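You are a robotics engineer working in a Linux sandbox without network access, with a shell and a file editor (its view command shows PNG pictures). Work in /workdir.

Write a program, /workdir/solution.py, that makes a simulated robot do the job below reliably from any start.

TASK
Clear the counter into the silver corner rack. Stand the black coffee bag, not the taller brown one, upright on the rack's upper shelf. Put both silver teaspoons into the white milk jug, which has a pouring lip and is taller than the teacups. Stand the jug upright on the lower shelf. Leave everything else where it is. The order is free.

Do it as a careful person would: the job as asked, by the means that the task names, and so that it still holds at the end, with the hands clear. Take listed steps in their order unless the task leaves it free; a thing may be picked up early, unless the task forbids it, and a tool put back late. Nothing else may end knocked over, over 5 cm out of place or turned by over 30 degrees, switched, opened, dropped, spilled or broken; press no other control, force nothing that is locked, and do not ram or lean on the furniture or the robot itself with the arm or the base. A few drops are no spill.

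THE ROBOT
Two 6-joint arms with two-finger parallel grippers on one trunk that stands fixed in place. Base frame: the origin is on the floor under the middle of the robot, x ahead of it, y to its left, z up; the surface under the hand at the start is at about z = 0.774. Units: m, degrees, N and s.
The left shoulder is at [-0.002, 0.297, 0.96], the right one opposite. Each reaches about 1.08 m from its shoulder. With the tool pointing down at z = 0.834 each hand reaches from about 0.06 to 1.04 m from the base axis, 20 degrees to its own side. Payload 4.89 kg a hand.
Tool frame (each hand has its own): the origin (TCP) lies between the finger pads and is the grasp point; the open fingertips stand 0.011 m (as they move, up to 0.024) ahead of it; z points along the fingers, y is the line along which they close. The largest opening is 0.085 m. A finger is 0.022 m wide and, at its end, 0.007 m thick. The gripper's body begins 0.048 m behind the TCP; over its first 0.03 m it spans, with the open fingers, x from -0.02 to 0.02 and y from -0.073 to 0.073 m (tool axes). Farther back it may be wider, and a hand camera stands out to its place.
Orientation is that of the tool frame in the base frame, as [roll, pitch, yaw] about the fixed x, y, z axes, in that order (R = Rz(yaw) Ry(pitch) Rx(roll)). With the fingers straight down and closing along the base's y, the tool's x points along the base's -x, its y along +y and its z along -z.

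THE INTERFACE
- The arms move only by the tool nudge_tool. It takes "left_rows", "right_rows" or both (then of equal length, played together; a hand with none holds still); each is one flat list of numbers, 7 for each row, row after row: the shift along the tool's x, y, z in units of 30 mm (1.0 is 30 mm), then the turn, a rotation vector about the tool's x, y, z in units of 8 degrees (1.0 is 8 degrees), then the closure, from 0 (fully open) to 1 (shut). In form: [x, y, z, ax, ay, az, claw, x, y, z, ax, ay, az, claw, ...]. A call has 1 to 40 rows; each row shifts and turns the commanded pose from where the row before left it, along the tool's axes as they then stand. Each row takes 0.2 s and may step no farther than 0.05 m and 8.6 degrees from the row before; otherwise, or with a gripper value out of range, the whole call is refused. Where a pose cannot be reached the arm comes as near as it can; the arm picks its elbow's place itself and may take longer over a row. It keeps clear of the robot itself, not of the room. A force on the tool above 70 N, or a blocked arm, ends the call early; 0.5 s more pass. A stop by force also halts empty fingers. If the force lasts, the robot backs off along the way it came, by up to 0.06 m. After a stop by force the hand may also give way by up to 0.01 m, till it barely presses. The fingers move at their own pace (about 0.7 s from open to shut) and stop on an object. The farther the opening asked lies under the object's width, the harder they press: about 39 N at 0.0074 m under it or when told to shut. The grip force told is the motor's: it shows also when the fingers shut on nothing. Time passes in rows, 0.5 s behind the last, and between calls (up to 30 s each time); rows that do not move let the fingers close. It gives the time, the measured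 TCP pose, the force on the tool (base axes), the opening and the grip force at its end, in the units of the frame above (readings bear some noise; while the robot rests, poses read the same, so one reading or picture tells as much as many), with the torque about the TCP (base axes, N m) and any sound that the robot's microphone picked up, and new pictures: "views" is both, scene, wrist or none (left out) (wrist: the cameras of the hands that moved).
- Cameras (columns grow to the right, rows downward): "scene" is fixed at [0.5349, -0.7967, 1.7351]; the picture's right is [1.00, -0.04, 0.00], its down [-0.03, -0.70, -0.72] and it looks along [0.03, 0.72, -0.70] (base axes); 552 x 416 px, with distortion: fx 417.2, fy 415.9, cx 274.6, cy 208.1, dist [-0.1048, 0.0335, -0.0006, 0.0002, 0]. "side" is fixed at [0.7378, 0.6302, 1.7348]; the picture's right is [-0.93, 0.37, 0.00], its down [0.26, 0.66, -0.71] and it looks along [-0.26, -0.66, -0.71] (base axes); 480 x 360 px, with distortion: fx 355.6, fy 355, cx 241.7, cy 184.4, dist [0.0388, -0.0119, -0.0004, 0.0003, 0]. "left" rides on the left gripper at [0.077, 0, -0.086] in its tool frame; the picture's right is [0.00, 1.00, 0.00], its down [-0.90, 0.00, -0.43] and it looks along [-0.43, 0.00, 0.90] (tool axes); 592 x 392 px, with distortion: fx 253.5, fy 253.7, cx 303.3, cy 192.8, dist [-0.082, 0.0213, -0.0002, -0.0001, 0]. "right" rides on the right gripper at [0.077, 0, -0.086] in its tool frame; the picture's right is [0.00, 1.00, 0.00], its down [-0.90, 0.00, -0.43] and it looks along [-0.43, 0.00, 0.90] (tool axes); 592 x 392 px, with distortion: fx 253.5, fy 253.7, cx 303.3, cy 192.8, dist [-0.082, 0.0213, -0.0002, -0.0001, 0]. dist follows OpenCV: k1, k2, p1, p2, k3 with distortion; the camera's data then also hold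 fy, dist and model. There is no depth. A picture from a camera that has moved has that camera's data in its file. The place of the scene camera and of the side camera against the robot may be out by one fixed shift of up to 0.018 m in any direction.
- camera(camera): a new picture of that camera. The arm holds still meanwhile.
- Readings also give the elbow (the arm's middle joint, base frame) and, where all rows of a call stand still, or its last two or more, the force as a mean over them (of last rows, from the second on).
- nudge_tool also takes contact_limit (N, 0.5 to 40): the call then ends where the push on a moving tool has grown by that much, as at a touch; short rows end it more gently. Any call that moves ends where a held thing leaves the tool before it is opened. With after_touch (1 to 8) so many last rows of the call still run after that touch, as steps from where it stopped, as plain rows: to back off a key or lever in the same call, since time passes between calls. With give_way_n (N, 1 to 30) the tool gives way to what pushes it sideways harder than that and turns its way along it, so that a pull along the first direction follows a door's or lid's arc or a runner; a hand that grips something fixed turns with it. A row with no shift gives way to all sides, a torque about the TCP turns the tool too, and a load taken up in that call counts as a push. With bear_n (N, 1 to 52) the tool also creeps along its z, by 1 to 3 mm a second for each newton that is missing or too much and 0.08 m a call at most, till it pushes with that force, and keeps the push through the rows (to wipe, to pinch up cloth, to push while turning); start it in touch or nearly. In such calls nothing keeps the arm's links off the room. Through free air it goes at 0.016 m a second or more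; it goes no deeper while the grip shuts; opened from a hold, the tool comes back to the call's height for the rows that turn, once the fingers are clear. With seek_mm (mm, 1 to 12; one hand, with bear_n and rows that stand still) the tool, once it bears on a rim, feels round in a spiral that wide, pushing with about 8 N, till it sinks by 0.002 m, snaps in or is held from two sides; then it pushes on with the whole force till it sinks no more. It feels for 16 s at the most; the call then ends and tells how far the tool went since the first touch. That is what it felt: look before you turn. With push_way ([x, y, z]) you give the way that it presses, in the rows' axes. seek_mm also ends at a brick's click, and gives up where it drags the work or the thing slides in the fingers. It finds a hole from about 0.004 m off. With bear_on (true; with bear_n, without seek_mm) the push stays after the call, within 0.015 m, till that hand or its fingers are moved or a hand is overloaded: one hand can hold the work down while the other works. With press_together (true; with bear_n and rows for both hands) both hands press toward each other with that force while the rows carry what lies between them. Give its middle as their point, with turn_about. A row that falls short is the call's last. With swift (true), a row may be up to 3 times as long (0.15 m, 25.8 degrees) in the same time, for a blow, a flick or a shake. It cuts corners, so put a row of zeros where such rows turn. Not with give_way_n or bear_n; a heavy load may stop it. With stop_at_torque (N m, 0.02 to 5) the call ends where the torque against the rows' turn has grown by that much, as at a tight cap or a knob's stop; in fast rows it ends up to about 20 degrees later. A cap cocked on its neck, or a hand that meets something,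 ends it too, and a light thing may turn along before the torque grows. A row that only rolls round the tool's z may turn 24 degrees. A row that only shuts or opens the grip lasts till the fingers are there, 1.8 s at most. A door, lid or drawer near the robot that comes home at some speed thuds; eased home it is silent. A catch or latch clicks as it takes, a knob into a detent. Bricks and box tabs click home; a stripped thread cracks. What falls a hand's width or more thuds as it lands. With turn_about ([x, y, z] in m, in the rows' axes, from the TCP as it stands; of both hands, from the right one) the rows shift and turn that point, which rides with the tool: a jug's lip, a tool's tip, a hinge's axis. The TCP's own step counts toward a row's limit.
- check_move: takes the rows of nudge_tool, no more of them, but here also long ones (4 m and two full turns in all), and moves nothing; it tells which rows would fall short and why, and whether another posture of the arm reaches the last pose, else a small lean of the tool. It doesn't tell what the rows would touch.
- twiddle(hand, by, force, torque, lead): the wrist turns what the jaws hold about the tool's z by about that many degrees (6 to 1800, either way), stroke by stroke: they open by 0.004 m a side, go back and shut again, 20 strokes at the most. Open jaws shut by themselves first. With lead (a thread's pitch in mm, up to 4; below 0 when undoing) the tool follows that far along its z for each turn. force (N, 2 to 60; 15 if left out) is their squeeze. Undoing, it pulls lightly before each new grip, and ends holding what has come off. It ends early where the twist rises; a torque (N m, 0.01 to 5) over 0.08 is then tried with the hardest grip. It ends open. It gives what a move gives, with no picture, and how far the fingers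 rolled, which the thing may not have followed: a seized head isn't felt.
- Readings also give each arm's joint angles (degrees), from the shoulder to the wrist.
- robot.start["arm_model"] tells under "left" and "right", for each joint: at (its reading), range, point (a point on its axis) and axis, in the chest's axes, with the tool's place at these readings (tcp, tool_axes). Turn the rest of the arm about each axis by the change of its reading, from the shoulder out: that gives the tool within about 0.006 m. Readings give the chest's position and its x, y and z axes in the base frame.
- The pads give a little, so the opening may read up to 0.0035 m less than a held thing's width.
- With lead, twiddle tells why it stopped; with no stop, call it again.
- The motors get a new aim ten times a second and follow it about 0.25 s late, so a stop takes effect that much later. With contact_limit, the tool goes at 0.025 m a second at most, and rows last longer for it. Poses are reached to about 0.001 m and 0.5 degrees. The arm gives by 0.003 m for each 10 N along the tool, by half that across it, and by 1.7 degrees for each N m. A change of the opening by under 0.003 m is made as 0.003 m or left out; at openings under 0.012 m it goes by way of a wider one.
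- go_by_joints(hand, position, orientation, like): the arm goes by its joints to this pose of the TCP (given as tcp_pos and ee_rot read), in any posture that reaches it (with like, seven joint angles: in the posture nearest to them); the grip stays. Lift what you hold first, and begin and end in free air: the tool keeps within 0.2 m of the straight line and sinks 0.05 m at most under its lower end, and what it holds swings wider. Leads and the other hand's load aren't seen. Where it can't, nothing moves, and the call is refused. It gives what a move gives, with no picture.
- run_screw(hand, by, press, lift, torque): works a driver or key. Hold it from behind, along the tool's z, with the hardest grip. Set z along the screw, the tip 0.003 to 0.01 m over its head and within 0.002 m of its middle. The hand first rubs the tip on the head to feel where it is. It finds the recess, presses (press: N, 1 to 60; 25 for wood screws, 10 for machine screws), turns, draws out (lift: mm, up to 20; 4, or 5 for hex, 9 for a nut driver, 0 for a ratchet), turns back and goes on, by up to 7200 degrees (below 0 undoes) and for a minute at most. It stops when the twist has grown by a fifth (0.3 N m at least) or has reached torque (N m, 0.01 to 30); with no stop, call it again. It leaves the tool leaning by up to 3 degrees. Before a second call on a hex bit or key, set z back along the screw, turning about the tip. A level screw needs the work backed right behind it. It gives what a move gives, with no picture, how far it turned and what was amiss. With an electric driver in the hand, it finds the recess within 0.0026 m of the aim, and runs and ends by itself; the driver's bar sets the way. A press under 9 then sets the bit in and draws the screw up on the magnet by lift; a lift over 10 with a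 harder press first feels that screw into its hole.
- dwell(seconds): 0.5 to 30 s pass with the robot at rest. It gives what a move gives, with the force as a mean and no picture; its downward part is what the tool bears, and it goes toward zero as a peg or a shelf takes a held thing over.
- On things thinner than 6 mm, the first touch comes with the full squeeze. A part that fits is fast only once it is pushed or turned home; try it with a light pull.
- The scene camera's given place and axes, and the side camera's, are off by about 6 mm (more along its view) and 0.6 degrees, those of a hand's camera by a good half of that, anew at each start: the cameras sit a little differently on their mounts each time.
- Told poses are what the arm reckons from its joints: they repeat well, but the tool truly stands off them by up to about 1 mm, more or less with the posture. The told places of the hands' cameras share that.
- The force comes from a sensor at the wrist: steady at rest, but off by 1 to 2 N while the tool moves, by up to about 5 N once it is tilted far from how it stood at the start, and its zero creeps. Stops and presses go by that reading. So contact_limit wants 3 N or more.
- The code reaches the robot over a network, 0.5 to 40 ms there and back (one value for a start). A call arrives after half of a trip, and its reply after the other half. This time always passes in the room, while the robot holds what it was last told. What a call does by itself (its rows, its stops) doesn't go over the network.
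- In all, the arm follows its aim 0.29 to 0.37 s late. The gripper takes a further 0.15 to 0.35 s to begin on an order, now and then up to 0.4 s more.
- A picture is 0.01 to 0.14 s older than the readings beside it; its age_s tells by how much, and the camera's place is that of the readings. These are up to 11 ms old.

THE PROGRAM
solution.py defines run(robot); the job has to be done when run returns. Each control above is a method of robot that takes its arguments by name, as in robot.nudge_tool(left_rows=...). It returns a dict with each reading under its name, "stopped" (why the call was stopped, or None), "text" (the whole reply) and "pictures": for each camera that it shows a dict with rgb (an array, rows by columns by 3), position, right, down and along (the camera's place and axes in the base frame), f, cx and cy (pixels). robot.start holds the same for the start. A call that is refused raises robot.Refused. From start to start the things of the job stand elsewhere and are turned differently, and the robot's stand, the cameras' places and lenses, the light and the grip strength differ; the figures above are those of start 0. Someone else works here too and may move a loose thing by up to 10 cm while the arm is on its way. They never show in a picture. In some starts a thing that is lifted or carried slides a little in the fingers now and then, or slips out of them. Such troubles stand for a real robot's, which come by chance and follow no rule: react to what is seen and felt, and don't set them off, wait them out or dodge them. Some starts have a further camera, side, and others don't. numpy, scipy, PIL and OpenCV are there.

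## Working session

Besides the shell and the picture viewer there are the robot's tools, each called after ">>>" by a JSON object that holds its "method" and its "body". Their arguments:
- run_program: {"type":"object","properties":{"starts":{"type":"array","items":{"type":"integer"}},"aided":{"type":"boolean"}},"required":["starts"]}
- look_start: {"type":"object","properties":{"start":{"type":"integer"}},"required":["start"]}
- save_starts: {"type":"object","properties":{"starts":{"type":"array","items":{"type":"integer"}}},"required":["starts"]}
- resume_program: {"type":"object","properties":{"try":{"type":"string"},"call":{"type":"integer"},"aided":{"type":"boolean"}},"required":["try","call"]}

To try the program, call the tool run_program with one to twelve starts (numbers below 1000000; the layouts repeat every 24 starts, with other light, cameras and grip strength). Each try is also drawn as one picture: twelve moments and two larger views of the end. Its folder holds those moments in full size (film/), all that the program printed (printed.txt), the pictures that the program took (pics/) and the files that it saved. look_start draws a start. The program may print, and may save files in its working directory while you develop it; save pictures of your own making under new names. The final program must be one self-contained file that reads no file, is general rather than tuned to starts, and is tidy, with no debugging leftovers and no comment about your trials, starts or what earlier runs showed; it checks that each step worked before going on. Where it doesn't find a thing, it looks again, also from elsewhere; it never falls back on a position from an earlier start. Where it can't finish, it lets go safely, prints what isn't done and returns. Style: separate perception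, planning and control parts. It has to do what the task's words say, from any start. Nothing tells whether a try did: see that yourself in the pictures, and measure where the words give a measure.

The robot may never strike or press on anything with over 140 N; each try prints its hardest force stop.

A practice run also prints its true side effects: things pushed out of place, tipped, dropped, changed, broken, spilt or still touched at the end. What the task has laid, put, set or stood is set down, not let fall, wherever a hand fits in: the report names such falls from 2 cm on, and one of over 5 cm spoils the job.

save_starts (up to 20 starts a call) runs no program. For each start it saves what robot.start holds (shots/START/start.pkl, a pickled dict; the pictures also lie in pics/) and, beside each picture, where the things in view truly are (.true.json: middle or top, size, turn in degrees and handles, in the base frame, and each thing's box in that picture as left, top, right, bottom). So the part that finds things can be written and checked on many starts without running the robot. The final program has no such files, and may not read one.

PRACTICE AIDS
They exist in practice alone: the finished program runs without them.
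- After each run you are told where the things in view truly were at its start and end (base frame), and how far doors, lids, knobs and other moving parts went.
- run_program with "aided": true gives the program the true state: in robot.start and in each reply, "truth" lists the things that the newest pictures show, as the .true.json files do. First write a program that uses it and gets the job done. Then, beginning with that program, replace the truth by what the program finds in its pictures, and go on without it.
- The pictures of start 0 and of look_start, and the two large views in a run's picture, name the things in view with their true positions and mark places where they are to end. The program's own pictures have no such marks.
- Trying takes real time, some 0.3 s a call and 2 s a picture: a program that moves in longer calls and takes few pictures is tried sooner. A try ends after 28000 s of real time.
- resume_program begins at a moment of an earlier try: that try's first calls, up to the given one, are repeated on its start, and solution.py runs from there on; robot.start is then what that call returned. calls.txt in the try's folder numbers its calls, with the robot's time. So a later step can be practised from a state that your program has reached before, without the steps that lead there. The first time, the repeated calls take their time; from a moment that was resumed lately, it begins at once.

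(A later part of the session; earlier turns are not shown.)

```bash
cd /workdir; ls dev dev/parts; wc -l dev/parts/*
```

```text
dev:
aid1.py
base0.py
br.sh
build.sh
cam0.py
common.py
corr003.npy
dv.py
e1.py
e10.py
e2.py
e3.py
e4.py
e5.py
e6.py
e7.py
e8.py
e9.py
ed.py
ex1.py
ex2.py
fake.py
hk.py
lib.py
mv.py
parts
parts_v1
parts_v2
parts_v4
ps.py
rp.py
sheet.py
sl.py
t1.py
t10.py
t11.py
t12.py
t13.py
t14.py
t15.py
t16.py
t17.py
t18.py
t19.py
t2.py
t20.py
t21.py
t22.py
t3.py
t30.py
t31.py
t32.py
t33.py
t34.py
t35.py
t36.py
t37.py
t4.py
t40.py
t41.py
t42.py
t43.py
t44.py
t45.py
t46.py
t47.py
t47b.py
t48.py
t49.py
t5.py
t50.py
t51.py
t52.py
t53.py
t54.py
t55.py
t56.py
t57.py
t6.py
t7.py
t8.py
t9.py
tr.sh
tracing.py
up.py
x1.py
x2.py
x3.py
x3h.py
x4.py
x5.py
x6.py
x7.py

dev/parts:
10_geometry.py
20_shapes.py
25_robot.py
30_pictures.py
32_cameras.py
34_things.py
36_room.py
50_space.py
55_transfers.py
70_control.py
80_job.py
   134 dev/parts/10_geometry.py
   158 dev/parts/20_shapes.py
   118 dev/parts/25_robot.py
   199 dev/parts/30_pictures.py
   108 dev/parts/32_cameras.py
   283 dev/parts/34_things.py
   133 dev/parts/36_room.py
   234 dev/parts/50_space.py
   304 dev/parts/55_transfers.py
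   110 dev/parts/70_control.py
   692 dev/parts/80_job.py
  2473 total
```

```bash
cd /workdir; cat dev/parts/80_job.py
```

```text
# =============================================================================
# The job: moving about and looking
# =============================================================================

# Places (x, y, z) and attitudes (yaw, lean) from which the right hand looks over the counter; the left mirrors them.
SURVEY = [(0.33, -0.20, 1.12, 0, 0), (0.56, -0.18, 1.18, 20, 4), (0.46, -0.08, 1.22, 25, 40), (0.68, -0.40, 1.24, 0, 28)]
SURVEY_SHIFTS = [shift(), shift(0.03, -0.12, -0.02), shift(0.05, 0.08, 0.05)]


class Workplace:
    """The two arms, their cameras, and what they have found out about the room."""

    def __init__(self, robot):
        self.arms = {hand: Arm(robot, hand) for hand in HANDS}
        self.eyes = Eyes(robot, self.arms)
        self.found = Inventory()
        self.scene = Scene()
        self.survey_shifts = itertools.cycle(SURVEY_SHIFTS)

    def other(self, arm):
        return next(other for other in self.arms.values() if other is not arm)

    def space(self, arm, other_postures=None):
        """The arm's free space, with the other arm where it is or in all of the given postures."""
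        other = self.other(arm)
        return Space(self.scene, arm.kinematics, Sweep(other.kinematics, other.joints if other_postures is None else other_postures))

    def travel(self, arm, posture):
        """Bring an empty hand to a posture; tells whether there was a way."""
        if np.abs(arm.joints - posture).max() < 1.0:
            return True
        legs = plan_travel(self.space(arm), arm.joints, posture, max(arm.opening, arm.asked_opening))
        if legs:
            arm.follow(legs, BRISK)
        return bool(legs)

    def park(self, *arms):
        for arm in [arm for arm in arms if not self.travel(arm, arm.home)]:
            if not self.travel(arm, arm.home):
                raise Trouble(f"the {arm.hand} arm finds no way back")

    def post(self, arms, sight, other_postures=None):
        """Bring one of the arms to where its camera has that sight; gives the arm, or None."""
        options = [(cost, arm, posture) for arm in arms
                   for cost, posture in plan_viewpoints(self.space(arm, other_postures), arm.joints, MAX_OPENING, sight)]
        for _, arm, posture in sorted(options, key=lambda option: option[0]):
            if self.travel(arm, posture):
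                if arm.asked_opening < MAX_OPENING:
                    arm.set_opening(MAX_OPENING)
                return arm
        return None

    def look_round(self, arms, sight, count):
        """Views of a sight from several directions."""
        views = []
        for _ in range(count):
            arm = self.post(arms, replace(sight, shunned=[view.eye for view in views]))
            if arm:
                views.append(self.eyes.look(arm))
        return views

    def survey(self, arms):
        """Shots of the whole counter from high above it, from other places each time."""
        offset, shots = next(self.survey_shifts), []
        self.park(*arms)
        for arm in arms:
            arm.set_opening(MAX_OPENING)
            shots.append(self.eyes.shoot(arm))
            for x, y, z, yaw, lean in SURVEY:
                pose = arm.own(offset @ shift(x, y, z) @ turn("z", yaw) @ turn("y", -lean) @ TOOL_DOWN)
                if self.travel(arm, arm.kinematics.inverse(pose)):
                    shots.append(self.eyes.shoot(arm))
            self.park(arm)
        return shots

    def explore(self):
        """Find the things of the job and all that stands round them."""
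        arms = list(self.arms.values())
        shots = [self.eyes.shoot(arm) for arm in arms]
        for _ in SURVEY_SHIFTS:
            shots += self.survey(arms)
            self.eyes.calibrate(shots)
            views = [self.eyes.view(shot) for shot in shots]
            self.found = take_inventory(views)
            if self.found.complete:
                break
        if not self.found.rack:
            raise Trouble("the rack was not found")
        rack, views = self.found.rack.pose, past(views, self.found.things, 7)
        self.scene = Scene(rack[2, 3], find_wall(views, rack), self.found.things, *map_clutter(views, self.found))

    def check_rack(self):
        """The rack stands loose, so its pose is taken anew."""
        rack = self.found.rack
        marks = apply(rack.pose, np.c_[FLOWERS, np.full(len(FLOWERS), 0.03)])
        pose = find_rack(self.look_round(list(self.arms.values()), Sight(marks, 0.45, 45), 3))
        if pose is not None and abs(pose[2, 3] - self.scene.counter) < 0.005:
            rack.pose = shift(z=self.scene.counter - pose[2, 3]) @ pose


# =============================================================================
# The job: one thing from the counter to its goal
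# =============================================================================

ASKEW = 15.0    # the tilt from which a thing no longer counts as upright


class Handling:
    """Takes a thing to its goal, by way of a new grip where needed, and sets right what goes wrong.

    Subclasses tell how their thing is found (find, track), gripped (possible_grips), and where it goes (goal, arrived).
    """
    TRIES = 20
    LEVEL = True          # it has to stay upright
    WATCHED = False       # the hand that takes it is too close to see it, so the other one looks on
    HOVER = 0.0           # how far over the grip the hand stops on its way in
    GUARD = GENTLE_TOUCH  # the touch at which it stops there
    TOLERANCE = 0.012     # how far off it may seem to be without having moved
    SHAPE: Shape
    LOOK: tuple           # the distance and slant from which it shows well
    LEAST_MATCH: float
    WIDTHS: tuple         # the openings that show that it is held
    PLAY: tuple           # how far it is likely to shift and turn in the fingers, in tool axes

    def __init__(self, place, thing):
        self.place, self.thing = place, thing
        self.arm = self.watcher = self.stopovers = None
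        self.hold = None      # the tool's pose in the thing's frame while it is held
        self.way_out = []     # the poses through which the hand came in
        self.lost = False
        self.leeway = 0.0     # how close it has had to come to the clutter
        self.tried = []       # the poses in which it would not be set down
        self.grips, self.choice = self.possible_grips(), None

    def run(self):
        trouble, troubles = None, []
        for _ in range(self.TRIES):
            try:
                if trouble:
                    self.recover()
                trouble = None
                if self.advance():
                    return
            except Trouble as error:
                trouble = str(error)
                print(f"{self.thing.shape.name}: {trouble}")
                troubles.append(trouble)
                if troubles.count(trouble) == 7:
                    break
        self.abandon()
        raise Trouble(trouble or "it took too many tries")

    def advance(self):
        """Make the next move; tells whether the thing is at its goal instead."""
        if self.lost:
            self.relocate(self.free_arms)
        if self.hold is None:
            if self.arrived():
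                return True
            if not self.choose_grip():
                return False
            self.take()
        self.put()
        return False

    # --- what is known of the thing

    @property
    def grip(self):
        grip = self.grips[[self.choice]]
        return grip if self.hold is None else grip.slid_to(self.hold)

    @property
    def free_arms(self):
        return [arm for arm in self.place.arms.values() if arm is not self.arm or self.hold is None]

    @property
    def others(self):
        return self.place.scene.without(self.thing)

    def sight(self, *poses):
        return Sight(np.vstack([apply(pose, np.outer((0.6, 1.4), self.thing.shape.middle)) for pose in poses]),
                     *self.LOOK, subjects=(self.thing,))

    def views(self, *arms):
        arms = arms or ([self.watcher] if self.WATCHED else [self.arm, self.watcher])
        return unhidden([self.place.eyes.look(arm) for arm in arms if arm], self.others.things, self.thing.middle)

    def confirm(self, *arms, tolerance=None):
        """Look whether the thing stands where it is thought to; gives its pose as seen."""
        fit = self.track(self.views(*arms))
        if fit.seen < 0.3:
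            return self.thing.pose
        if fit.match < self.LEAST_MATCH or gap(fit.pose, self.thing.pose)[0] > (tolerance or self.TOLERANCE):
            raise Trouble("it is not where it was expected")
        return fit.pose

    def relocate(self, arms):
        fits = self.search(arms)
        if not fits:
            return self.missing()
        self.thing.pose, self.lost = fits[0].pose, False

    def search(self, arms):
        """Look for the thing round its last place, and then all over the counter; gives its fits."""
        place, others = self.place, self.others.things
        x, y, _ = self.thing.middle
        middle = np.array([x, y, self.surface_under(x, y)])
        marks = middle + self.thing.shape.middle + ring(0.06, 0.0, 4)
        somewhere = Thing(Shape("search area", loft([ring(0.14, 0.0), ring(0.14, 2 * self.thing.shape.middle[2])])), shift(*middle))
        place.scene.things.append(somewhere)
        try:
            views = place.look_round(arms, Sight(marks, self.LOOK[0] + 0.1, 35, (self.thing, somewhere)), 3)
        finally:
            place.scene.things.remove(somewhere)
        fits = self.find_nearby(unhidden(views, others, marks.mean(0)), search_area(middle, (0.2, 0.2)))
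        if not fits:
            views = [place.eyes.view(shot) for shot in place.survey(arms)]
            fits = self.find(past(views, others), whole_counter(place.scene.counter))
        return fits

    def find_nearby(self, views, area):
        return self.find(views, area)

    def surface_under(self, x, y):
        return self.place.scene.counter

    def missing(self):
        raise Trouble("it is nowhere to be seen")

    def secure(self):
        """Make sure of the grip; tells whether the thing is held."""
        return self.WIDTHS[0] < self.arm.opening < self.WIDTHS[1]

    def check_hold(self):
        self.thing.pose = self.arm.pose @ inv(self.hold)
        if not self.secure():
            raise Trouble("it is not between the fingers")

    def measure_hold(self):
        """Take in how the thing has slid or turned in the fingers; if by much, its way has to be planned anew."""
        fit, planned = fit_held(self.views(), self.SHAPE, self.arm.pose, self.grips.poses[self.choice], self.PLAY), self.hold
        if fit.seen > 0.4 and fit.match > 0.22:
            self.hold = inv(fit.pose) @ self.arm.pose
        distance, angle = gap(planned, self.hold)
        if distance > 0.016 or angle > 2.2 * self.PLAY[4]:
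            raise Trouble("it has slid in the fingers")

    # --- planning

    def space(self, arm):
        """The arm's free space without the thing, with the other arm out of the way."""
        return replace(self.place.space(arm, self.place.other(arm).home), scene=replace(self.others, leeway=self.leeway))

    def problem(self):
        """What a transfer is planned from: the arms' spaces, the grips, the source and the goal."""
        return {hand: self.space(arm) for hand, arm in self.place.arms.items()}, self.grips, on_counter(self.thing.pose), self.goal()

    def choose_grip(self):
        """Settle on a hand and a grip; tells whether the thing is ready to be taken."""
        problem = self.problem()
        transfer = plan_transfer(*problem)
        if transfer.cost > 10:
            detour = plan_detour(*problem)
            transfer = detour if detour.cost + 4 < transfer.cost else transfer
        return self.adopt(transfer)

    def adopt(self, transfer):
        """Take on a transfer; tells whether there is a way for it."""
        if transfer.hand is None:
            self.leeway += 0.007
            raise Trouble("neither hand can get at it")
        self.arm, self.choice, self.stopovers = self.place.arms[transfer.hand], transfer.grip, transfer.stopovers
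        self.grips.costs[self.choice] += 0.5    # so that other grips get their turn if this one keeps failing
        return bool(self.delivery(shift(z=LIFT) @ self.thing.pose @ self.grip.poses[0]))

    def delivery(self, start):
        """The place to which the thing goes from a pose of the hand, and the legs of that carry; else None."""
        grip, skin = self.grip, self.thing.shape.skin
        places = self.goal() if self.stopovers is None else self.stopovers
        costs = leaving(self.space(self.arm), grip, places)[:, 0]
        costs += [5 * sum(gap(pose, tried)[1] < 25 for tried in self.tried) for pose in places.poses]
        load = apply(inv(grip.poses[0]), skin[::len(skin) // 200 + 1])
        level = self.LEVEL and tilt(start @ inv(grip.poses[0])) < ASKEW
        delivery = plan_delivery(Handling.space(self, self.arm), start, grip, places, costs, load, level)
        if delivery is None:
            self.grips.costs += [3 * (gap(pose, grip.poses[0])[1] < 20) for pose in self.grips.poses]
        return delivery

    def choose_place(self, start):
        delivery = self.delivery(start)
        if delivery is None:
            self.divert()
            if self.thing.pose[2, 3] < self.place.scene.counter + 0.005:
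                self.let_go()
            raise Trouble("there is no way to its place")
        return delivery

    def divert(self):
        """Have the held thing put down on the counter instead."""
        self.stopovers = stopovers(self.others, self.thing.middle)

    # --- acting

    def post_watcher(self, sight, path):
        """Bring the other hand to where it sees the sight, clear of this hand's path of poses."""
        other, postures = self.place.other(self.arm), self.arm.kinematics.inverse(np.array(path))
        sight = replace(sight, screen=self.place.space(other, postures[-1]).other)
        self.watcher = self.place.post([other], sight, postures)
        if not self.watcher:
            self.place.park(other)

    def approach(self, path, opening):
        """Bring the hand to where its path to the thing begins; gives the thing's pose as seen then."""
        self.watcher = None
        self.place.park(self.place.other(self.arm))
        if self.WATCHED:
            self.post_watcher(self.sight(self.thing.pose), [self.arm.pose, *path])
            self.confirm()
        self.arm.set_opening(opening)
        if not self.place.travel(self.arm, self.arm.kinematics.inverse(path[0])):
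            raise Trouble("there is no way to it")
        return self.confirm()

    def take(self):
        arm, grip, thing = self.arm, self.grip, self.thing
        seen = self.approach(thing.pose @ grip.entries[0], grip.opening)
        for entry in grip.entries[0, 1:]:
            if not self.WATCHED:
                thing.pose = corrected(thing.pose, seen, (arm.pose @ HAND_CAMERA)[:3, 3])
            self.way_out.append(arm.pose)
            arm.move(shift(z=self.HOVER) @ thing.pose @ entry, guard=self.GUARD)
            seen = self.confirm()
        self.shut()
        self.hold = grip.poses[0]
        if not self.secure():
            raise Trouble("the fingers missed it")
        self.way_out = [shift(z=height) @ thing.pose @ self.hold for height in (LIFT, 0.003)]

    def shut(self):
        self.arm.set_opening(0.0)

    def back_out(self):
        poses, self.way_out = self.way_out[::-1], []
        if poses:
            self.arm.move(*poses)

    def put(self):
        arm = self.arm
        spot, legs = self.choose_place(self.way_out[0] if self.way_out else arm.pose)
        pose, way = spot.poses[0], spot.ways[0]
        path = [arm.pose, *np.concatenate(legs)[::6], *pose @ self.grip.exits[0], *(shift(*step) @ pose @ self.hold for step in way)]
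        self.post_watcher(self.sight(pose, shift(*way[-1]) @ pose), path)
        self.back_out()
        self.check_hold()
        arm.follow(legs, STEADY)
        self.check_hold()
        self.look_ahead()
        self.way_out = [arm.pose]
        self.tried.append(pose)
        self.set_down(pose, way)
        self.thing.pose = self.tried.pop()
        self.let_go()
        self.inspect()

    def look_ahead(self):
        self.measure_hold()

    def set_down(self, pose, way):
        goal = pose @ self.hold
        for step in [*way[:0:-1], 0.012 * UP]:
            self.arm.move(shift(*step) @ goal, guard=GENTLE_TOUCH)
            self.way_out.append(self.arm.pose)
        if not self.arm.feel(shift(z=-0.018) @ goal):
            raise Trouble("nothing bears it there")
        self.check_hold()

    def let_go(self):
        arm, grip = self.arm, self.grip
        self.hold, self.way_out = None, []
        arm.set_opening(grip.opening)
        self.draw_back(arm.pose @ inv(grip.poses[0]) @ grip.exits[0])

    def room(self, poses):
        return self.space(self.arm).room(self.arm.kinematics.inverse(poses), self.arm.opening)

    def draw_back(self, poses):
        """Follow the way out as far as there is room."""
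        room = self.room(poses)
        self.arm.move(*poses[np.logical_and.accumulate(room >= min(room[0], 0.0))])

    def inspect(self):
        self.thing.pose = self.confirm(tolerance=0.03)

    def recover(self):
        if self.hold is not None:
            self.thing.pose = self.arm.pose @ inv(self.hold)
            if not self.secure():
                self.let_go()
        self.lost = self.hold is None
        self.back_out()

    def abandon(self):
        """Put down whatever is still held, and see where the thing is left."""
        for _ in range(3):
            with contextlib.suppress(Trouble):
                self.recover()
                if self.hold is None:
                    return self.relocate(self.free_arms)
                self.divert()
                return self.put()
        if self.hold is not None:
            self.arm.feel(shift(z=self.place.scene.counter - self.arm.pose[2, 3]) @ self.arm.pose, speed=CAREFUL)
            self.let_go()


class ShelfHandling(Handling):
    """For a thing that is to stand on one of the rack's shelves."""
    SHELF: str

    def goal(self):
        return fitting_places(self.others, self.thing.shape, on_shelf(self.place.found.rack.pose, self.SHELF))

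    def surface_under(self, x, y):
        rack = self.place.found.rack.pose
        from_corner = apply(inv(rack), (x, y, 0.0))[:2] - RACK_CORNER
        return rack[2, 3] + SHELF_HEIGHTS[self.SHELF] * (from_corner.max() < 0 and norm(from_corner) < RACK_RADIUS)

    def arrived(self):
        return self.surface_under(*self.thing.middle[:2]) > self.place.scene.counter + 0.005 and tilt(self.thing.pose) < ASKEW


class BagHandling(ShelfHandling):
    SHAPE, SHELF, WATCHED, GUARD, TOLERANCE = BAG, "upper", True, FIRM_TOUCH, 0.02
    LOOK, LEAST_MATCH, PLAY = (0.42, 60), 0.2, (0.005, 0.002, 0.005, 3.0, 6.0, 3.0)

    def find(self, views, area):
        return [track_bag(views, fit.pose) for fit in find_bags(views, area)]

    def track(self, views):
        return track_bag(views, self.thing.pose)

    def possible_grips(self):
        return bag_grips()

    def sight(self, *poses):
        """The bag is best seen from its broad sides."""
        sight = super().sight(*poses)
        return replace(sight, shunned=sight.marks.mean(0) + np.outer((1, -1), poses[0][:3, 0]) + 0.5 * UP)

    def choose_grip(self):
        """Where its sides are hard to get at, the bag is first turned on the counter."""
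        problem = self.problem()
        transfer = plan_transfer(*problem)
        push = plan_push(*problem) if transfer.cost > 6 else None
        if push and push.cost + 3 < transfer.cost:
            self.push_round(push)
            return False
        return self.adopt(transfer)

    def push_round(self, push):
        self.arm = self.place.arms[push.hand]
        self.approach(push.path, 0.0)
        self.way_out = [push.path[0]]
        self.arm.move(*push.path)
        self.thing.pose, self.lost, self.way_out = push.result, True, []

    def shut(self):
        self.arm.set_opening(self.grip.width)

    def secure(self):
        """The soft bag is squeezed no farther than it takes to hold it: a finger that sinks in catches on it."""
        arm = self.arm
        arm.rest()
        while arm.squeeze < 2.8 and arm.asked_opening > 0.016:
            arm.set_opening(arm.asked_opening - 0.005)
            arm.rest()
        return arm.squeeze > 1.0

    def draw_back(self, poses):
        """The foil may cling to a finger. Then the hand stands the bag up again, and wipes down it to get free."""
        for drop in (0.0, 0.02, 0.025, 0.03, 0.035):
            path = shift(z=-drop) @ poses[:2] @ turn("y", -350 * drop * np.sign(poses[0, 2, 0]))
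            if self.room(path).min() > 0:
                self.arm.move(path[0])
                before = self.views()
                self.arm.move(path[1])
                if all(stirred(*pair, self.thing) < 0.1 for pair in zip(before, self.views())):
                    break
        super().draw_back(poses[1:])


class JugHandling(ShelfHandling):
    SHAPE, SHELF = JUG, "lower"
    LOOK, LEAST_MATCH, WIDTHS, PLAY = (0.32, 55), 0.2, (0.05, 0.08), (0.003, 0.001, 0.003, 1.0, 4.0, 1.0)
    fall = None    # its pose while it lies fallen

    def find(self, views, area):
        return find_jugs(views, area)

    def find_nearby(self, views, area):
        clutter = self.place.scene.clutter
        return self.find(views, area) or [fit for fit in find_fallen_jugs(views, area) if clutter(apply(fit.pose, JUG.middle)) > 0.01]

    def track(self, views):
        return track_jug(views, self.thing.pose)

    def possible_grips(self):
        return jug_grips()

    def run(self):
        self.place.check_rack()
        self.lost = True
        super().run()

    def goal(self):
        return super().goal() if self.fall is None else stopovers(self.others, self.thing.middle)

    def choose_grip(self):
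        """A jug that has fallen over is stood up on the counter, and gets back the spoons that it has lost."""
        fall, self.fall = self.fall, self.thing.pose if tilt(self.thing.pose) > ASKEW else None
        if fall is not None and self.fall is None and self.refill(apply(fall, JUG.mouth).mean(0)):
            self.lost = True
            return False
        return super().choose_grip()

    def refill(self, spill):
        """Put back the spoons that lie about; tells whether there were any."""
        place, in_jug = self.place, self.place.found.in_jug
        for count in range(2):
            spoon = SpoonHandling(place, Thing(SPOON, shift(*spill)))
            fits = spoon.search(self.free_arms)
            if not fits:
                return count > 0
            handle = find_handle(place.look_round(self.free_arms, spoon.sight(), 2), self.thing.pose)
            in_jug[:] = [inv(self.thing.pose) @ handle.pose] if handle.match > 0.3 else []
            spoon.thing.pose = fits[0].pose
            place.scene.things.append(spoon.thing)
            spoon.run()
        return True


class JugClearing(JugHandling):
    """Puts the jug down elsewhere on the counter, out of the way."""

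    def __init__(self, place, thing):
        super().__init__(place, thing)
        self.origin = Thing(thing.shape, thing.pose)

    def goal(self):
        return stopovers(replace(self.others, things=[*self.others.things, self.origin]), self.origin.middle)

    def arrived(self):
        return gap(self.thing.pose, self.origin.pose)[0] > 0.05 and tilt(self.thing.pose) < ASKEW


class SpoonHandling(Handling):
    SHAPE, LEVEL, HOVER = SPOON, False, 0.005
    LOOK, LEAST_MATCH, WIDTHS, PLAY = (0.3, 55), 0.35, (0.0012, 0.011), (0.004, 0.001, 0.002, 2.0, 5.0, 1.5)

    def __init__(self, place, thing):
        super().__init__(place, thing)
        self.jug = place.found.jug

    @property
    def fellows(self):
        """The spoons that are in the jug already."""
        return [Thing(SPOON, self.jug.pose @ pose) for pose in self.place.found.in_jug]

    def find(self, views, area):
        return find_spoons(views, area)

    def track(self, views):
        return track_spoon(views, self.thing.pose)

    def possible_grips(self):
        return spoon_grips()

    def goal(self):
        return in_jug(self.jug.pose, *(apply(spoon.pose, SPOON_END) for spoon in self.fellows))

    def arrived(self):
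        return self.thing not in self.place.scene.things

    def adopt(self, transfer):
        if transfer.hand is None and self.jug.distance(apply(self.thing.pose, SPOON.skin)).min() < 0.05:
            JugClearing(self.place, self.jug).run()
            self.lost = True
            return False
        return super().adopt(transfer)

    def space(self, arm):
        """The fingers go down to just over the jug's rim."""
        return super().space(arm).replacing(self.jug, Thing(RIMLESS_JUG, self.jug.pose), *self.fellows)

    def sight(self, *poses):
        if self.stopovers is not None:
            return super().sight(*poses)
        return Sight(apply(self.jug.pose, np.outer((0.02, 0.09, 0.15), UP)), *self.LOOK, subjects=(self.thing, self.jug))

    def shut(self):
        """The fingertips feel for the counter, so that they get under the stem's edges."""
        self.arm.feel(shift(z=-2 * self.HOVER) @ self.arm.pose)
        self.arm.move(shift(z=0.0005) @ self.arm.pose)
        super().shut()
        if self.snapped_over:
            self.arm.set_opening(self.grip.opening)
            raise Trouble("the fingers did not get it by its edges")

    @property
    def snapped_over(self):
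        """A stem that lies flat between the pads works its way out of them."""
        return self.arm.opening < 0.0045

    def confirm_jug(self):
        """Look whether the jug is still in its place, and find it if not."""
        jug = JugHandling(self.place, self.jug)
        try:
            jug.confirm(self.watcher, tolerance=0.006)
        except Trouble:
            self.back_out()
            jug.relocate(self.free_arms)
            raise Trouble("the jug has moved") from None

    def look_ahead(self):
        if self.stopovers is None:
            if self.snapped_over:
                self.divert()
                raise Trouble("it has turned over in the fingers")
            self.confirm_jug()
        if not self.snapped_over:
            super().look_ahead()

    def set_down(self, pose, way):
        if self.stopovers is not None:
            return super().set_down(pose, way)
        goal = pose @ self.hold
        self.arm.move(shift(*way[-1]) @ goal)
        for height in (0.06, 0.012):
            left = self.arm.pose[2, 3] - goal[2, 3]
            if left > height:
                self.arm.feel(*(shift(*step) @ goal for step in way[::-1] if step[2] < left - 0.005), speed=CAREFUL)
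        self.check_hold()
        if self.arm.pose[2, 3] - goal[2, 3] > 0.035:
            raise Trouble("it does not go in")
        self.confirm_jug()

    def inspect(self):
        if self.stopovers is not None:
            return super().inspect()
        self.settle([self.place.eyes.look(arm) for arm in (self.arm, self.watcher) if arm])

    def missing(self):
        """A spoon that was lost over the jug and is not on the counter has gone in."""
        if norm((self.thing.middle - self.jug.middle)[:2]) > 0.06:
            super().missing()
        self.stopovers = None
        self.settle(self.place.look_round(self.free_arms, self.sight(), 2))

    def settle(self, views):
        """Look for the handle over the rim; from then on the spoon is a part of the jug."""
        fit = find_handle(views, self.jug.pose)
        if fit.match < 0.3:
            raise Trouble("it does not show in the jug")
        self.place.found.in_jug.append(inv(self.jug.pose) @ fit.pose)
        self.place.scene.things.remove(self.thing)
        self.jug.shape, self.lost = FULL_JUG, False


def run(robot):
    place = Workplace(robot)
    try:
        place.explore()
    except Trouble as trouble:
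        print(f"Nothing is done: {trouble}.")
        return
    found = place.found
    first, second, *_ = [*found.spoons, None, None] if found.jug else [None, None]
    for aim, handling, thing in (("the black coffee bag on the upper shelf", BagHandling, found.bag),
                                 ("the first teaspoon in the jug", SpoonHandling, first),
                                 ("the second teaspoon in the jug", SpoonHandling, second),
                                 ("the jug on the lower shelf", JugHandling, found.jug)):
        try:
            if not thing:
                raise Trouble("not found")
            handling(place, thing).run()
            print(f"Done: {aim}.")
        except Trouble as trouble:
            print(f"Not done: {aim} ({trouble}).")
    with contextlib.suppress(Trouble):
        place.park(*place.arms.values())
```

```bash
cd /workdir; cat dev/parts/55_transfers.py; cat dev/x7.py; cat dev/t57.py; cat dev/build.sh
```

```text
# =============================================================================
# Planning: grips, places and transfers
# =============================================================================

LEAST_ROOM = 0.004
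BACK_OFF = 0.09     # how far behind a grip the hand stops to look
LIFT = 0.07


@dataclass
class Grips:
    """Ways to hold a thing, as tool poses in its frame."""
    poses: np.ndarray     # while it is carried
    entries: np.ndarray   # the way in, up to where the fingers shut
    exits: np.ndarray     # the way out, from where they open
    costs: np.ndarray
    width: float          # the opening once the fingers have shut
    opening: float        # the opening on the way in and out

    def __getitem__(self, keep):
        return Grips(self.poses[keep], self.entries[keep], self.exits[keep], self.costs[keep], self.width, self.opening)

    def slid_to(self, hold):
        return replace(self, poses=hold[None], exits=self.exits @ inv(self.poses[0]) @ hold)


@dataclass
class Places:
    """Poses in which a thing is taken or left, each with the shifts by which it is carried clear."""
    poses: np.ndarray
    costs: np.ndarray
    ways: np.ndarray

    def __getitem__(self, keep):
        return Places(self.poses[keep], self.costs[keep], self.ways[keep])


def columns(rows):
    return [np.array(column) for column in zip(*rows)]


def straight_in(pose):
    return [pose @ shift(z=-back) for back in np.linspace(BACK_OFF, 0.0, 4)]


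def plain_grip(pose, cost):
    return pose, straight_in(pose), straight_in(pose)[::-1], cost


def hand_room(shape, tools, opening):
    """The clearance between a shape and the hand behind its pads, for tool poses in the shape's frame."""
    balls = hand_balls(opening)[PADS.stop:]
    return (shape.distance(apply(tools, balls[:, :3])) - balls[:, 3]).min(-1)


def bag_grips():
    """Grips from either side, deep on the filled belly. The empty top gives way to the hand, but cannot be held."""
    rows = []
    for side, slant, yaw, roll in itertools.product((1, -1), (42, 47, 52, 58, 65, 72), (-8, 0, 8), (0, 180)):
        depth = np.interp(slant, (42, 58), (0.032, 0.04))
        pose = shift(side * (BAG_HALF_WIDTH - depth), 0.004, 0.088) @ turn("z", yaw) @ turn("x", -3) @ turn("y", side * slant)
        pose = pose @ TOOL_DOWN @ turn("z", roll)
        way_in = [shift(z=up) @ pose @ shift(z=-back) for back, up in ((BACK_OFF, 0.02), (0.055, 0.02), (0.02, 0.018), (0.0, 0.0))]
        way_out = [shift(*-back * unit(pose[:2, 2])) @ pose for back in (0.0, 0.036, 0.06, 0.085)]
        if hand_room(BAG, pose, MAX_OPENING) > -0.014:
            rows.append((pose, way_in, way_out, ((62 - slant) / 10) ** 2 + max(side * yaw / 8, -side * yaw / 2)))
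    return Grips(*columns(rows), width=0.045, opening=MAX_OPENING)


def jug_grips():
    """Grips on the body from the side, with the handle pointing away from the hand."""
    rows = []
    for yaw, pitch, roll, height in itertools.product(range(-45, 46, 15), (22, 30, 38), (0, 180), (0.05, 0.064, 0.078)):
        pose = shift(z=height) @ turn("z", yaw) @ turn("y", 90 + pitch) @ turn("z", roll)
        room = hand_room(FULL_JUG, pose, MAX_OPENING)
        if room > 0.002:
            rows.append(plain_grip(pose @ shift(z=min(room - 0.008, 0.0)), (yaw / 50) ** 2 + 30 * abs(height - 0.064)))
    return Grips(*columns(rows), width=0.07, opening=MAX_OPENING)


def spoon_grips():
    """Pinches on the stem where it arches off the counter. Those nearer its end reach into the jug."""
    near_end = itertools.product([-0.026], (5, 12, 20, 28, 35), [0], [0])
    near_middle = itertools.product([-0.005], (-30, -15, 0, 15, 30), (-14, 0, 14), (0, 180))
    at_need = itertools.product((-0.034, 0.012), (-20, 0, 20), (-14, 14), (0, 180))
    rows = []
    for along, lean, skew, roll in itertools.chain(near_end, near_middle, at_need):
        attitude = turn("x", skew) @ turn("y", -lean) @ turn("x", 180.0) @ turn("z", roll)
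        tips = apply(attitude, box((-FINGER_HALF_WIDTH, FINGER_HALF_WIDTH), (-0.016, 0.016), [fingertip(0.008)]))
        lowest = attitude[:3, :3] @ (-FINGER_HALF_WIDTH * np.sign(np.round(attitude[2, 0], 3)), 0.0, fingertip(0.008))
        pose = shift(along - lowest[0], -lowest[1], 0.001 - tips[:, 2].min()) @ attitude
        rows.append(plain_grip(pose, (lean / 40) ** 2 + abs(skew) * (0.3 + 10 * abs(along + 0.005)) + roll / 180))
    return Grips(*columns(rows), width=0.0075, opening=0.018)


def on_counter(poses, costs=0.0):
    poses = np.reshape(poses, (-1, 4, 4))
    return Places(poses, np.zeros(len(poses)) + costs, np.tile([0 * UP, LIFT * UP], (len(poses), 1, 1)))


def on_shelf(rack, level):
    """Upright poses on a shelf; things come down onto the upper one and in over the rim to the lower."""
    over = (RIM_HEIGHT + 0.022) * UP
    outward = [rack[:3, :3] @ turn("z", yaw)[:3, 0] for yaw in (205, 225, 245)]
    ways = [[0 * UP, over + 0.02 * UP]] if level == "upper" else [[0 * UP, over, over + 0.19 * way] for way in outward]
    rows = []
    for x, y, yaw, way in itertools.product((-0.036, -0.018, 0.0), (-0.036, -0.018, 0.0), range(0, 360, 15), ways):
        rows.append((rack @ shift(x, y, SHELF_HEIGHTS[level]) @ turn("z", yaw), 15 * math.hypot(x, y), way))
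    return Places(*columns(rows))


def in_jug(jug, handle=None):
    """Poses of a spoon that stands on its bowl in the jug, leaning away from the hand.

    If another's handle already leans on the rim, the hand does not come from that side,
    and the bowl steps away from it once it is through the neck.
    """
    away = np.zeros(3) if handle is None else unit((jug[:3, 3] - handle) * (1, 1, 0))
    aside = 0.011 * away
    way = [0 * UP, 0.015 * UP, 0.045 * UP - aside, (0.115 if handle is None else 0.15) * UP - aside]
    rows = []
    for yaw, lean in itertools.product(range(0, 360, 10), (4, 10, 16)):
        pose = shift(*aside) @ jug @ shift(z=0.05) @ turn("z", yaw) @ turn("y", 90 - lean) @ shift(-0.026, 0.0, -0.007)
        over_handle = max(-away @ pose[:3, 2], 0.0)
        if over_handle < 0.7:
            rows.append((pose, (lean / 12) ** 2 + 4 * over_handle, way))
    return Places(*columns(rows))


def stopovers(scene, near):
    """Poses on bare counter, near and far, where a thing can be put down to be gripped anew."""
    spots = scene.spots[scene.distance(scene.spots + 0.02 * UP) >= FAR]
    chosen = []
    for spot in spots[np.argsort(norm(spots - near, axis=1))]:
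        if all(norm(spot - other) > 0.09 for other in chosen):
            chosen.append(spot)
    options = list(itertools.product(chosen[:12], range(0, 360, 30)))
    return on_counter([shift(*spot) @ turn("z", yaw) for spot, yaw in options], [4 * norm(spot - near) for spot, _ in options])


def crowding(room):
    """The cost of a clearance."""
    return np.where(room > LEAST_ROOM, (0.02 / np.maximum(room, LEAST_ROOM)) ** 2, np.inf)


def way_samples(ways):
    """Shifts along each way, sample by sample."""
    legs = zip(np.moveaxis(ways, 1, 0), np.moveaxis(ways, 1, 0)[1:])
    return np.concatenate([np.linspace(a, b, math.ceil(norm(b - a, axis=1).max() / 0.035) + 1)[1:] for a, b in legs])


def fitting_places(scene, shape, places):
    """The places to which the thing itself can be brought, with the cost of how tight that is."""
    points = apply(places.poses, shape.skin)
    room = scene.distance(points[:, shape.skin[:, 2] > 0.03]).min(1)
    for offset in way_samples(places.ways):
        keep = room > LEAST_ROOM
        room[keep] = np.minimum(room[keep], scene.distance(points[keep] + offset[keep, None]).min(1))
    return replace(places, costs=places.costs + crowding(room))[room > LEAST_ROOM]


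def access(space, grips, places, paths):
    """For each place and grip, the cost of the open hand's path there and of carrying the thing clear."""
    room = np.full((len(places.poses), len(grips.poses)), FAR)
    strain = np.zeros_like(room)
    stops = [(tools, 0 * places.ways[:, 0], grips.opening) for tools in np.moveaxis(paths, 1, 0)]
    stops += [(grips.poses, offset, grips.width) for offset in way_samples(places.ways)] if room.size else []
    for tools, offset, opening in stops:
        i, j = np.nonzero(room > LEAST_ROOM)
        poses = places.poses[i] @ tools[j]
        poses[:, :3, 3] += offset[i]
        joints = space.arm.inverse(poses)
        room[i, j] = np.minimum(room[i, j], space.room(joints, opening))
        strain[i, j] = np.fmax(strain[i, j], space.arm.strain(joints))
    return places.costs[:, None] + crowding(room) + 2 * strain


def taking(space, grips, places):
    return access(space, grips, places, grips.entries) + grips.costs


def leaving(space, grips, places):
    return access(space, grips, places, grips.exits)


@dataclass
class Transfer:
    cost: float
    hand: str = None
    grip: int = None
    stopovers: Places = None  # where the thing goes first, if not straight to its goal


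def plan_transfer(spaces, grips, source, goal):
    """The best hand and grip to bring a thing from its source to one of the goal's places."""
    best = Transfer(np.inf)
    for hand, space in spaces.items():
        costs = taking(space, grips, source)[0]
        order = np.argsort(costs)[:min(80, np.isfinite(costs).sum())]
        costs = costs[order] + leaving(space, grips[order], goal).min(0, initial=np.inf)
        if costs.min(initial=np.inf) < best.cost:
            best = Transfer(costs.min(), hand, order[costs.argmin()])
    return best


def onward_costs(spaces, grips, places, goal):
    """For each place, the cost of bringing a thing on from there to the goal."""
    costs = np.full(len(places.poses), np.inf)
    for space in spaces.values():
        onward = leaving(space, grips, goal).min(0, initial=np.inf)
        order = np.argsort(onward + grips.costs)[:16]
        costs = np.minimum(costs, (taking(space, grips[order], places) + onward[order]).min(1))
    return costs


def plan_detour(spaces, grips, source, goal):
    """The best transfer to a place on the counter from which a new grip leads on to the goal."""
    spots = stopovers(spaces["right"].scene, source.poses[0, :3, 3])
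    costs = onward_costs(spaces, grips, spots, goal)
    spots = replace(spots, costs=costs)[np.isfinite(costs)]
    return replace(plan_transfer(spaces, grips, source, spots), stopovers=spots)


def plan_delivery(space, start, grip, places, costs, load, level):
    """The best place to which a load can be carried from the start, and the legs of that carry; else None."""
    costs = costs.copy()
    for _ in range(4):
        if not np.isfinite(costs).any():
            break
        place = places[[costs.argmin()]]
        end = shift(*place.ways[0, -1]) @ place.poses[0] @ grip.poses[0]
        for allowed in (replace(space, wary=True), space):
            if level:
                legs = plan_level_carry(allowed, start, end, grip.width, load)
            else:
                legs = plan_travel(allowed, *space.arm.inverse(np.array([start, end])), grip.width, load)
            if legs:
                return place, legs
        costs[[gap(pose, place.poses[0])[1] < 40 for pose in places.poses]] = np.inf
    return None


# Places (x, y) low on one half of the bag, and the headings, for pushes that turn it without tipping it.
BAG_PUSHES = [(0.059, -0.028, 195), (0.059, -0.035, 190), (0.059, 0.025, 180), (0.045, 0.033, 270)]


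@dataclass
class Push:
    cost: float
    hand: str = None
    path: np.ndarray = None     # of the tool: in, round and out again
    result: np.ndarray = None   # the bag's likely pose after it


def pushed_round(pose, wall, point, direction):
    """The poses that the standing bag goes through as a finger pushes a point of it in a direction (both in its frame)."""
    middle, mean_radius = np.array([0.0, 0.008, 0.0]), 0.037    # of the weight on its bottom
    lever = np.cross(point - middle, direction)[2]
    pivot = middle + mean_radius ** 2 / lever * np.cross(UP, direction)
    stages = pose @ shift(*pivot) @ turn("z", np.sign(lever) * np.arange(0, 71, 10)) @ shift(*-pivot)
    overlaps = apply(inv(wall) @ stages, BAG.corners)[..., 0].max(1) - 0.008
    stages[:, :3, 3] -= np.outer(np.maximum(overlaps - max(overlaps[0], 0.0), 0.0), wall[:3, 0])
    return stages


def push_paths(stages, point, direction):
    """Paths of the shut hand, one for each attitude, on which its fingertips alone push the bag through the stages."""
    azimuth, slant, roll = lattice(np.arange(0, 360, 10), (25, 40, 55, 66), np.arange(0, 360, 30)).reshape(-1, 3).T
    attitudes = (turn("z", azimuth) @ turn("y", slant) @ TOOL_DOWN @ turn("z", roll) @ shift(z=-fingertip(0.0)))[:, None]
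    touching, beside = (np.array([shift(*apply(stage, point - off * direction)) for stage in stages]) for off in (0.007, 0.011))
    attitudes = attitudes[hand_room(BAG, inv(stages) @ touching @ attitudes, 0.0).min(1) > 0.003]
    way = attitudes @ straight_in(np.eye(4))
    return np.concatenate([beside[0] @ way, touching @ attitudes, beside[-1] @ way[:, ::-1]], axis=1)


def path_costs(space, paths, opening):
    costs = np.zeros(len(paths))
    for poses in np.moveaxis(paths, 1, 0):
        keep = np.isfinite(costs)
        joints = space.arm.inverse(poses[keep])
        costs[keep] = np.maximum(costs[keep], crowding(space.room(joints, opening)) + 2 * np.nan_to_num(space.arm.strain(joints)))
    return costs


def plan_push(spaces, grips, source, goal):
    """The push that turns the standing bag best for a grip; its cost includes that of the transfer after it."""
    scene, options = spaces["right"].scene, []
    for side, (x, y, heading) in itertools.product((1, -1), BAG_PUSHES):
        point, direction = np.array([(x, y, 0.035), turn("z", heading)[:3, 0]]) * (side, 1, 1)
        stages = pushed_round(source.poses[0], scene.wall, point, direction)
        room = replace(scene, wall=None).distance(apply(stages, BAG.skin)).min(1)
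        room = np.minimum.accumulate(np.where(room < room[0], room, FAR))
        costs = crowding(2 * room) + onward_costs(spaces, grips, on_counter(stages), goal)
        options += [(costs[last], stages[:last + 1], point, direction) for last in range(2, len(stages))]
    best = Push(np.inf)
    for (onward, stages, *contact), (hand, space) in itertools.product(sorted(options, key=lambda option: option[0]), spaces.items()):
        if onward + 0.5 < best.cost:
            paths = push_paths(stages, *contact)
            costs = onward + path_costs(space, paths, 0.0)
            if costs.min(initial=np.inf) < best.cost:
                best = Push(costs.min(), hand, paths[costs.argmin()], stages[-1])
    return best

BagHandling.run=lambda h:None
_follow=Arm.follow
def _f(arm,legs,speed,guard=None):
    if speed is STEADY and _S.get('what')=='milk jug' and not _S.get('dropped'):
        _S['dropped']=True; P=np.concatenate(legs); k=2+int(len(P)*.5*(abs(arm.pose[0,3])*1e3%1))
        _follow(arm,[P[:k]],speed); arm.set_opening(arm.opening+.008); arm.rest(); arm.set_opening(0.0)
        raise Trouble('dev drop')
    return _follow(arm,legs,speed,guard)
Arm.follow=_f
_wrap(_G,'find_fallen_jugs',lambda F,*a:_say('   fallen',[f'{f.match:.2f} '+_versus(JUG,f.pose) for f in F]))
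from rp import *
import lib
W,e,h=handling('37_139',44); h.fallen=True; sp,G,src,goal=h.problem(); print((inv(W.found.rack.pose)@h.thing.pose)[:3])
rows=[];keys=[]
for yaw,pitch,roll,height in itertools.product(range(-60,61,15),(-10,0,8,15,22),(0,180),(.05,.064,.078)):
    pose=shift(z=height)@turn('z',yaw)@turn('y',90+pitch)@turn('z',roll)
    if min(hand_room(FULL_JUG,pose,.085),(JUG.distance(apply(pose,hand_balls(.085)[PADS,:3]))-.004).min())>.002: rows.append(plain_grip(pose,0)); keys.append((yaw,pitch,roll,height))
G=Grips(*columns(rows),width=.07,opening=.085)
for k,s in sp.items():
    c=taking(s,G,src)[0]; ok=np.nonzero(np.isfinite(c))[0]; l=leaving(s,G[ok],goal).min(0,initial=np.inf); print(k,[(keys[i],round(float(c[i])),round(float(x),0)) for i,x in zip(ok,l) if x<1e3][:14])
#!/bin/bash
# build.sh [extra dev files appended]  -> /workdir/solution.py ; lib.py is always the plain build
cd /workdir/dev; cat parts/*.py > lib.py
if [ "$1" != "-" ]; then cat lib.py "$@" > ../solution.py; fi
```

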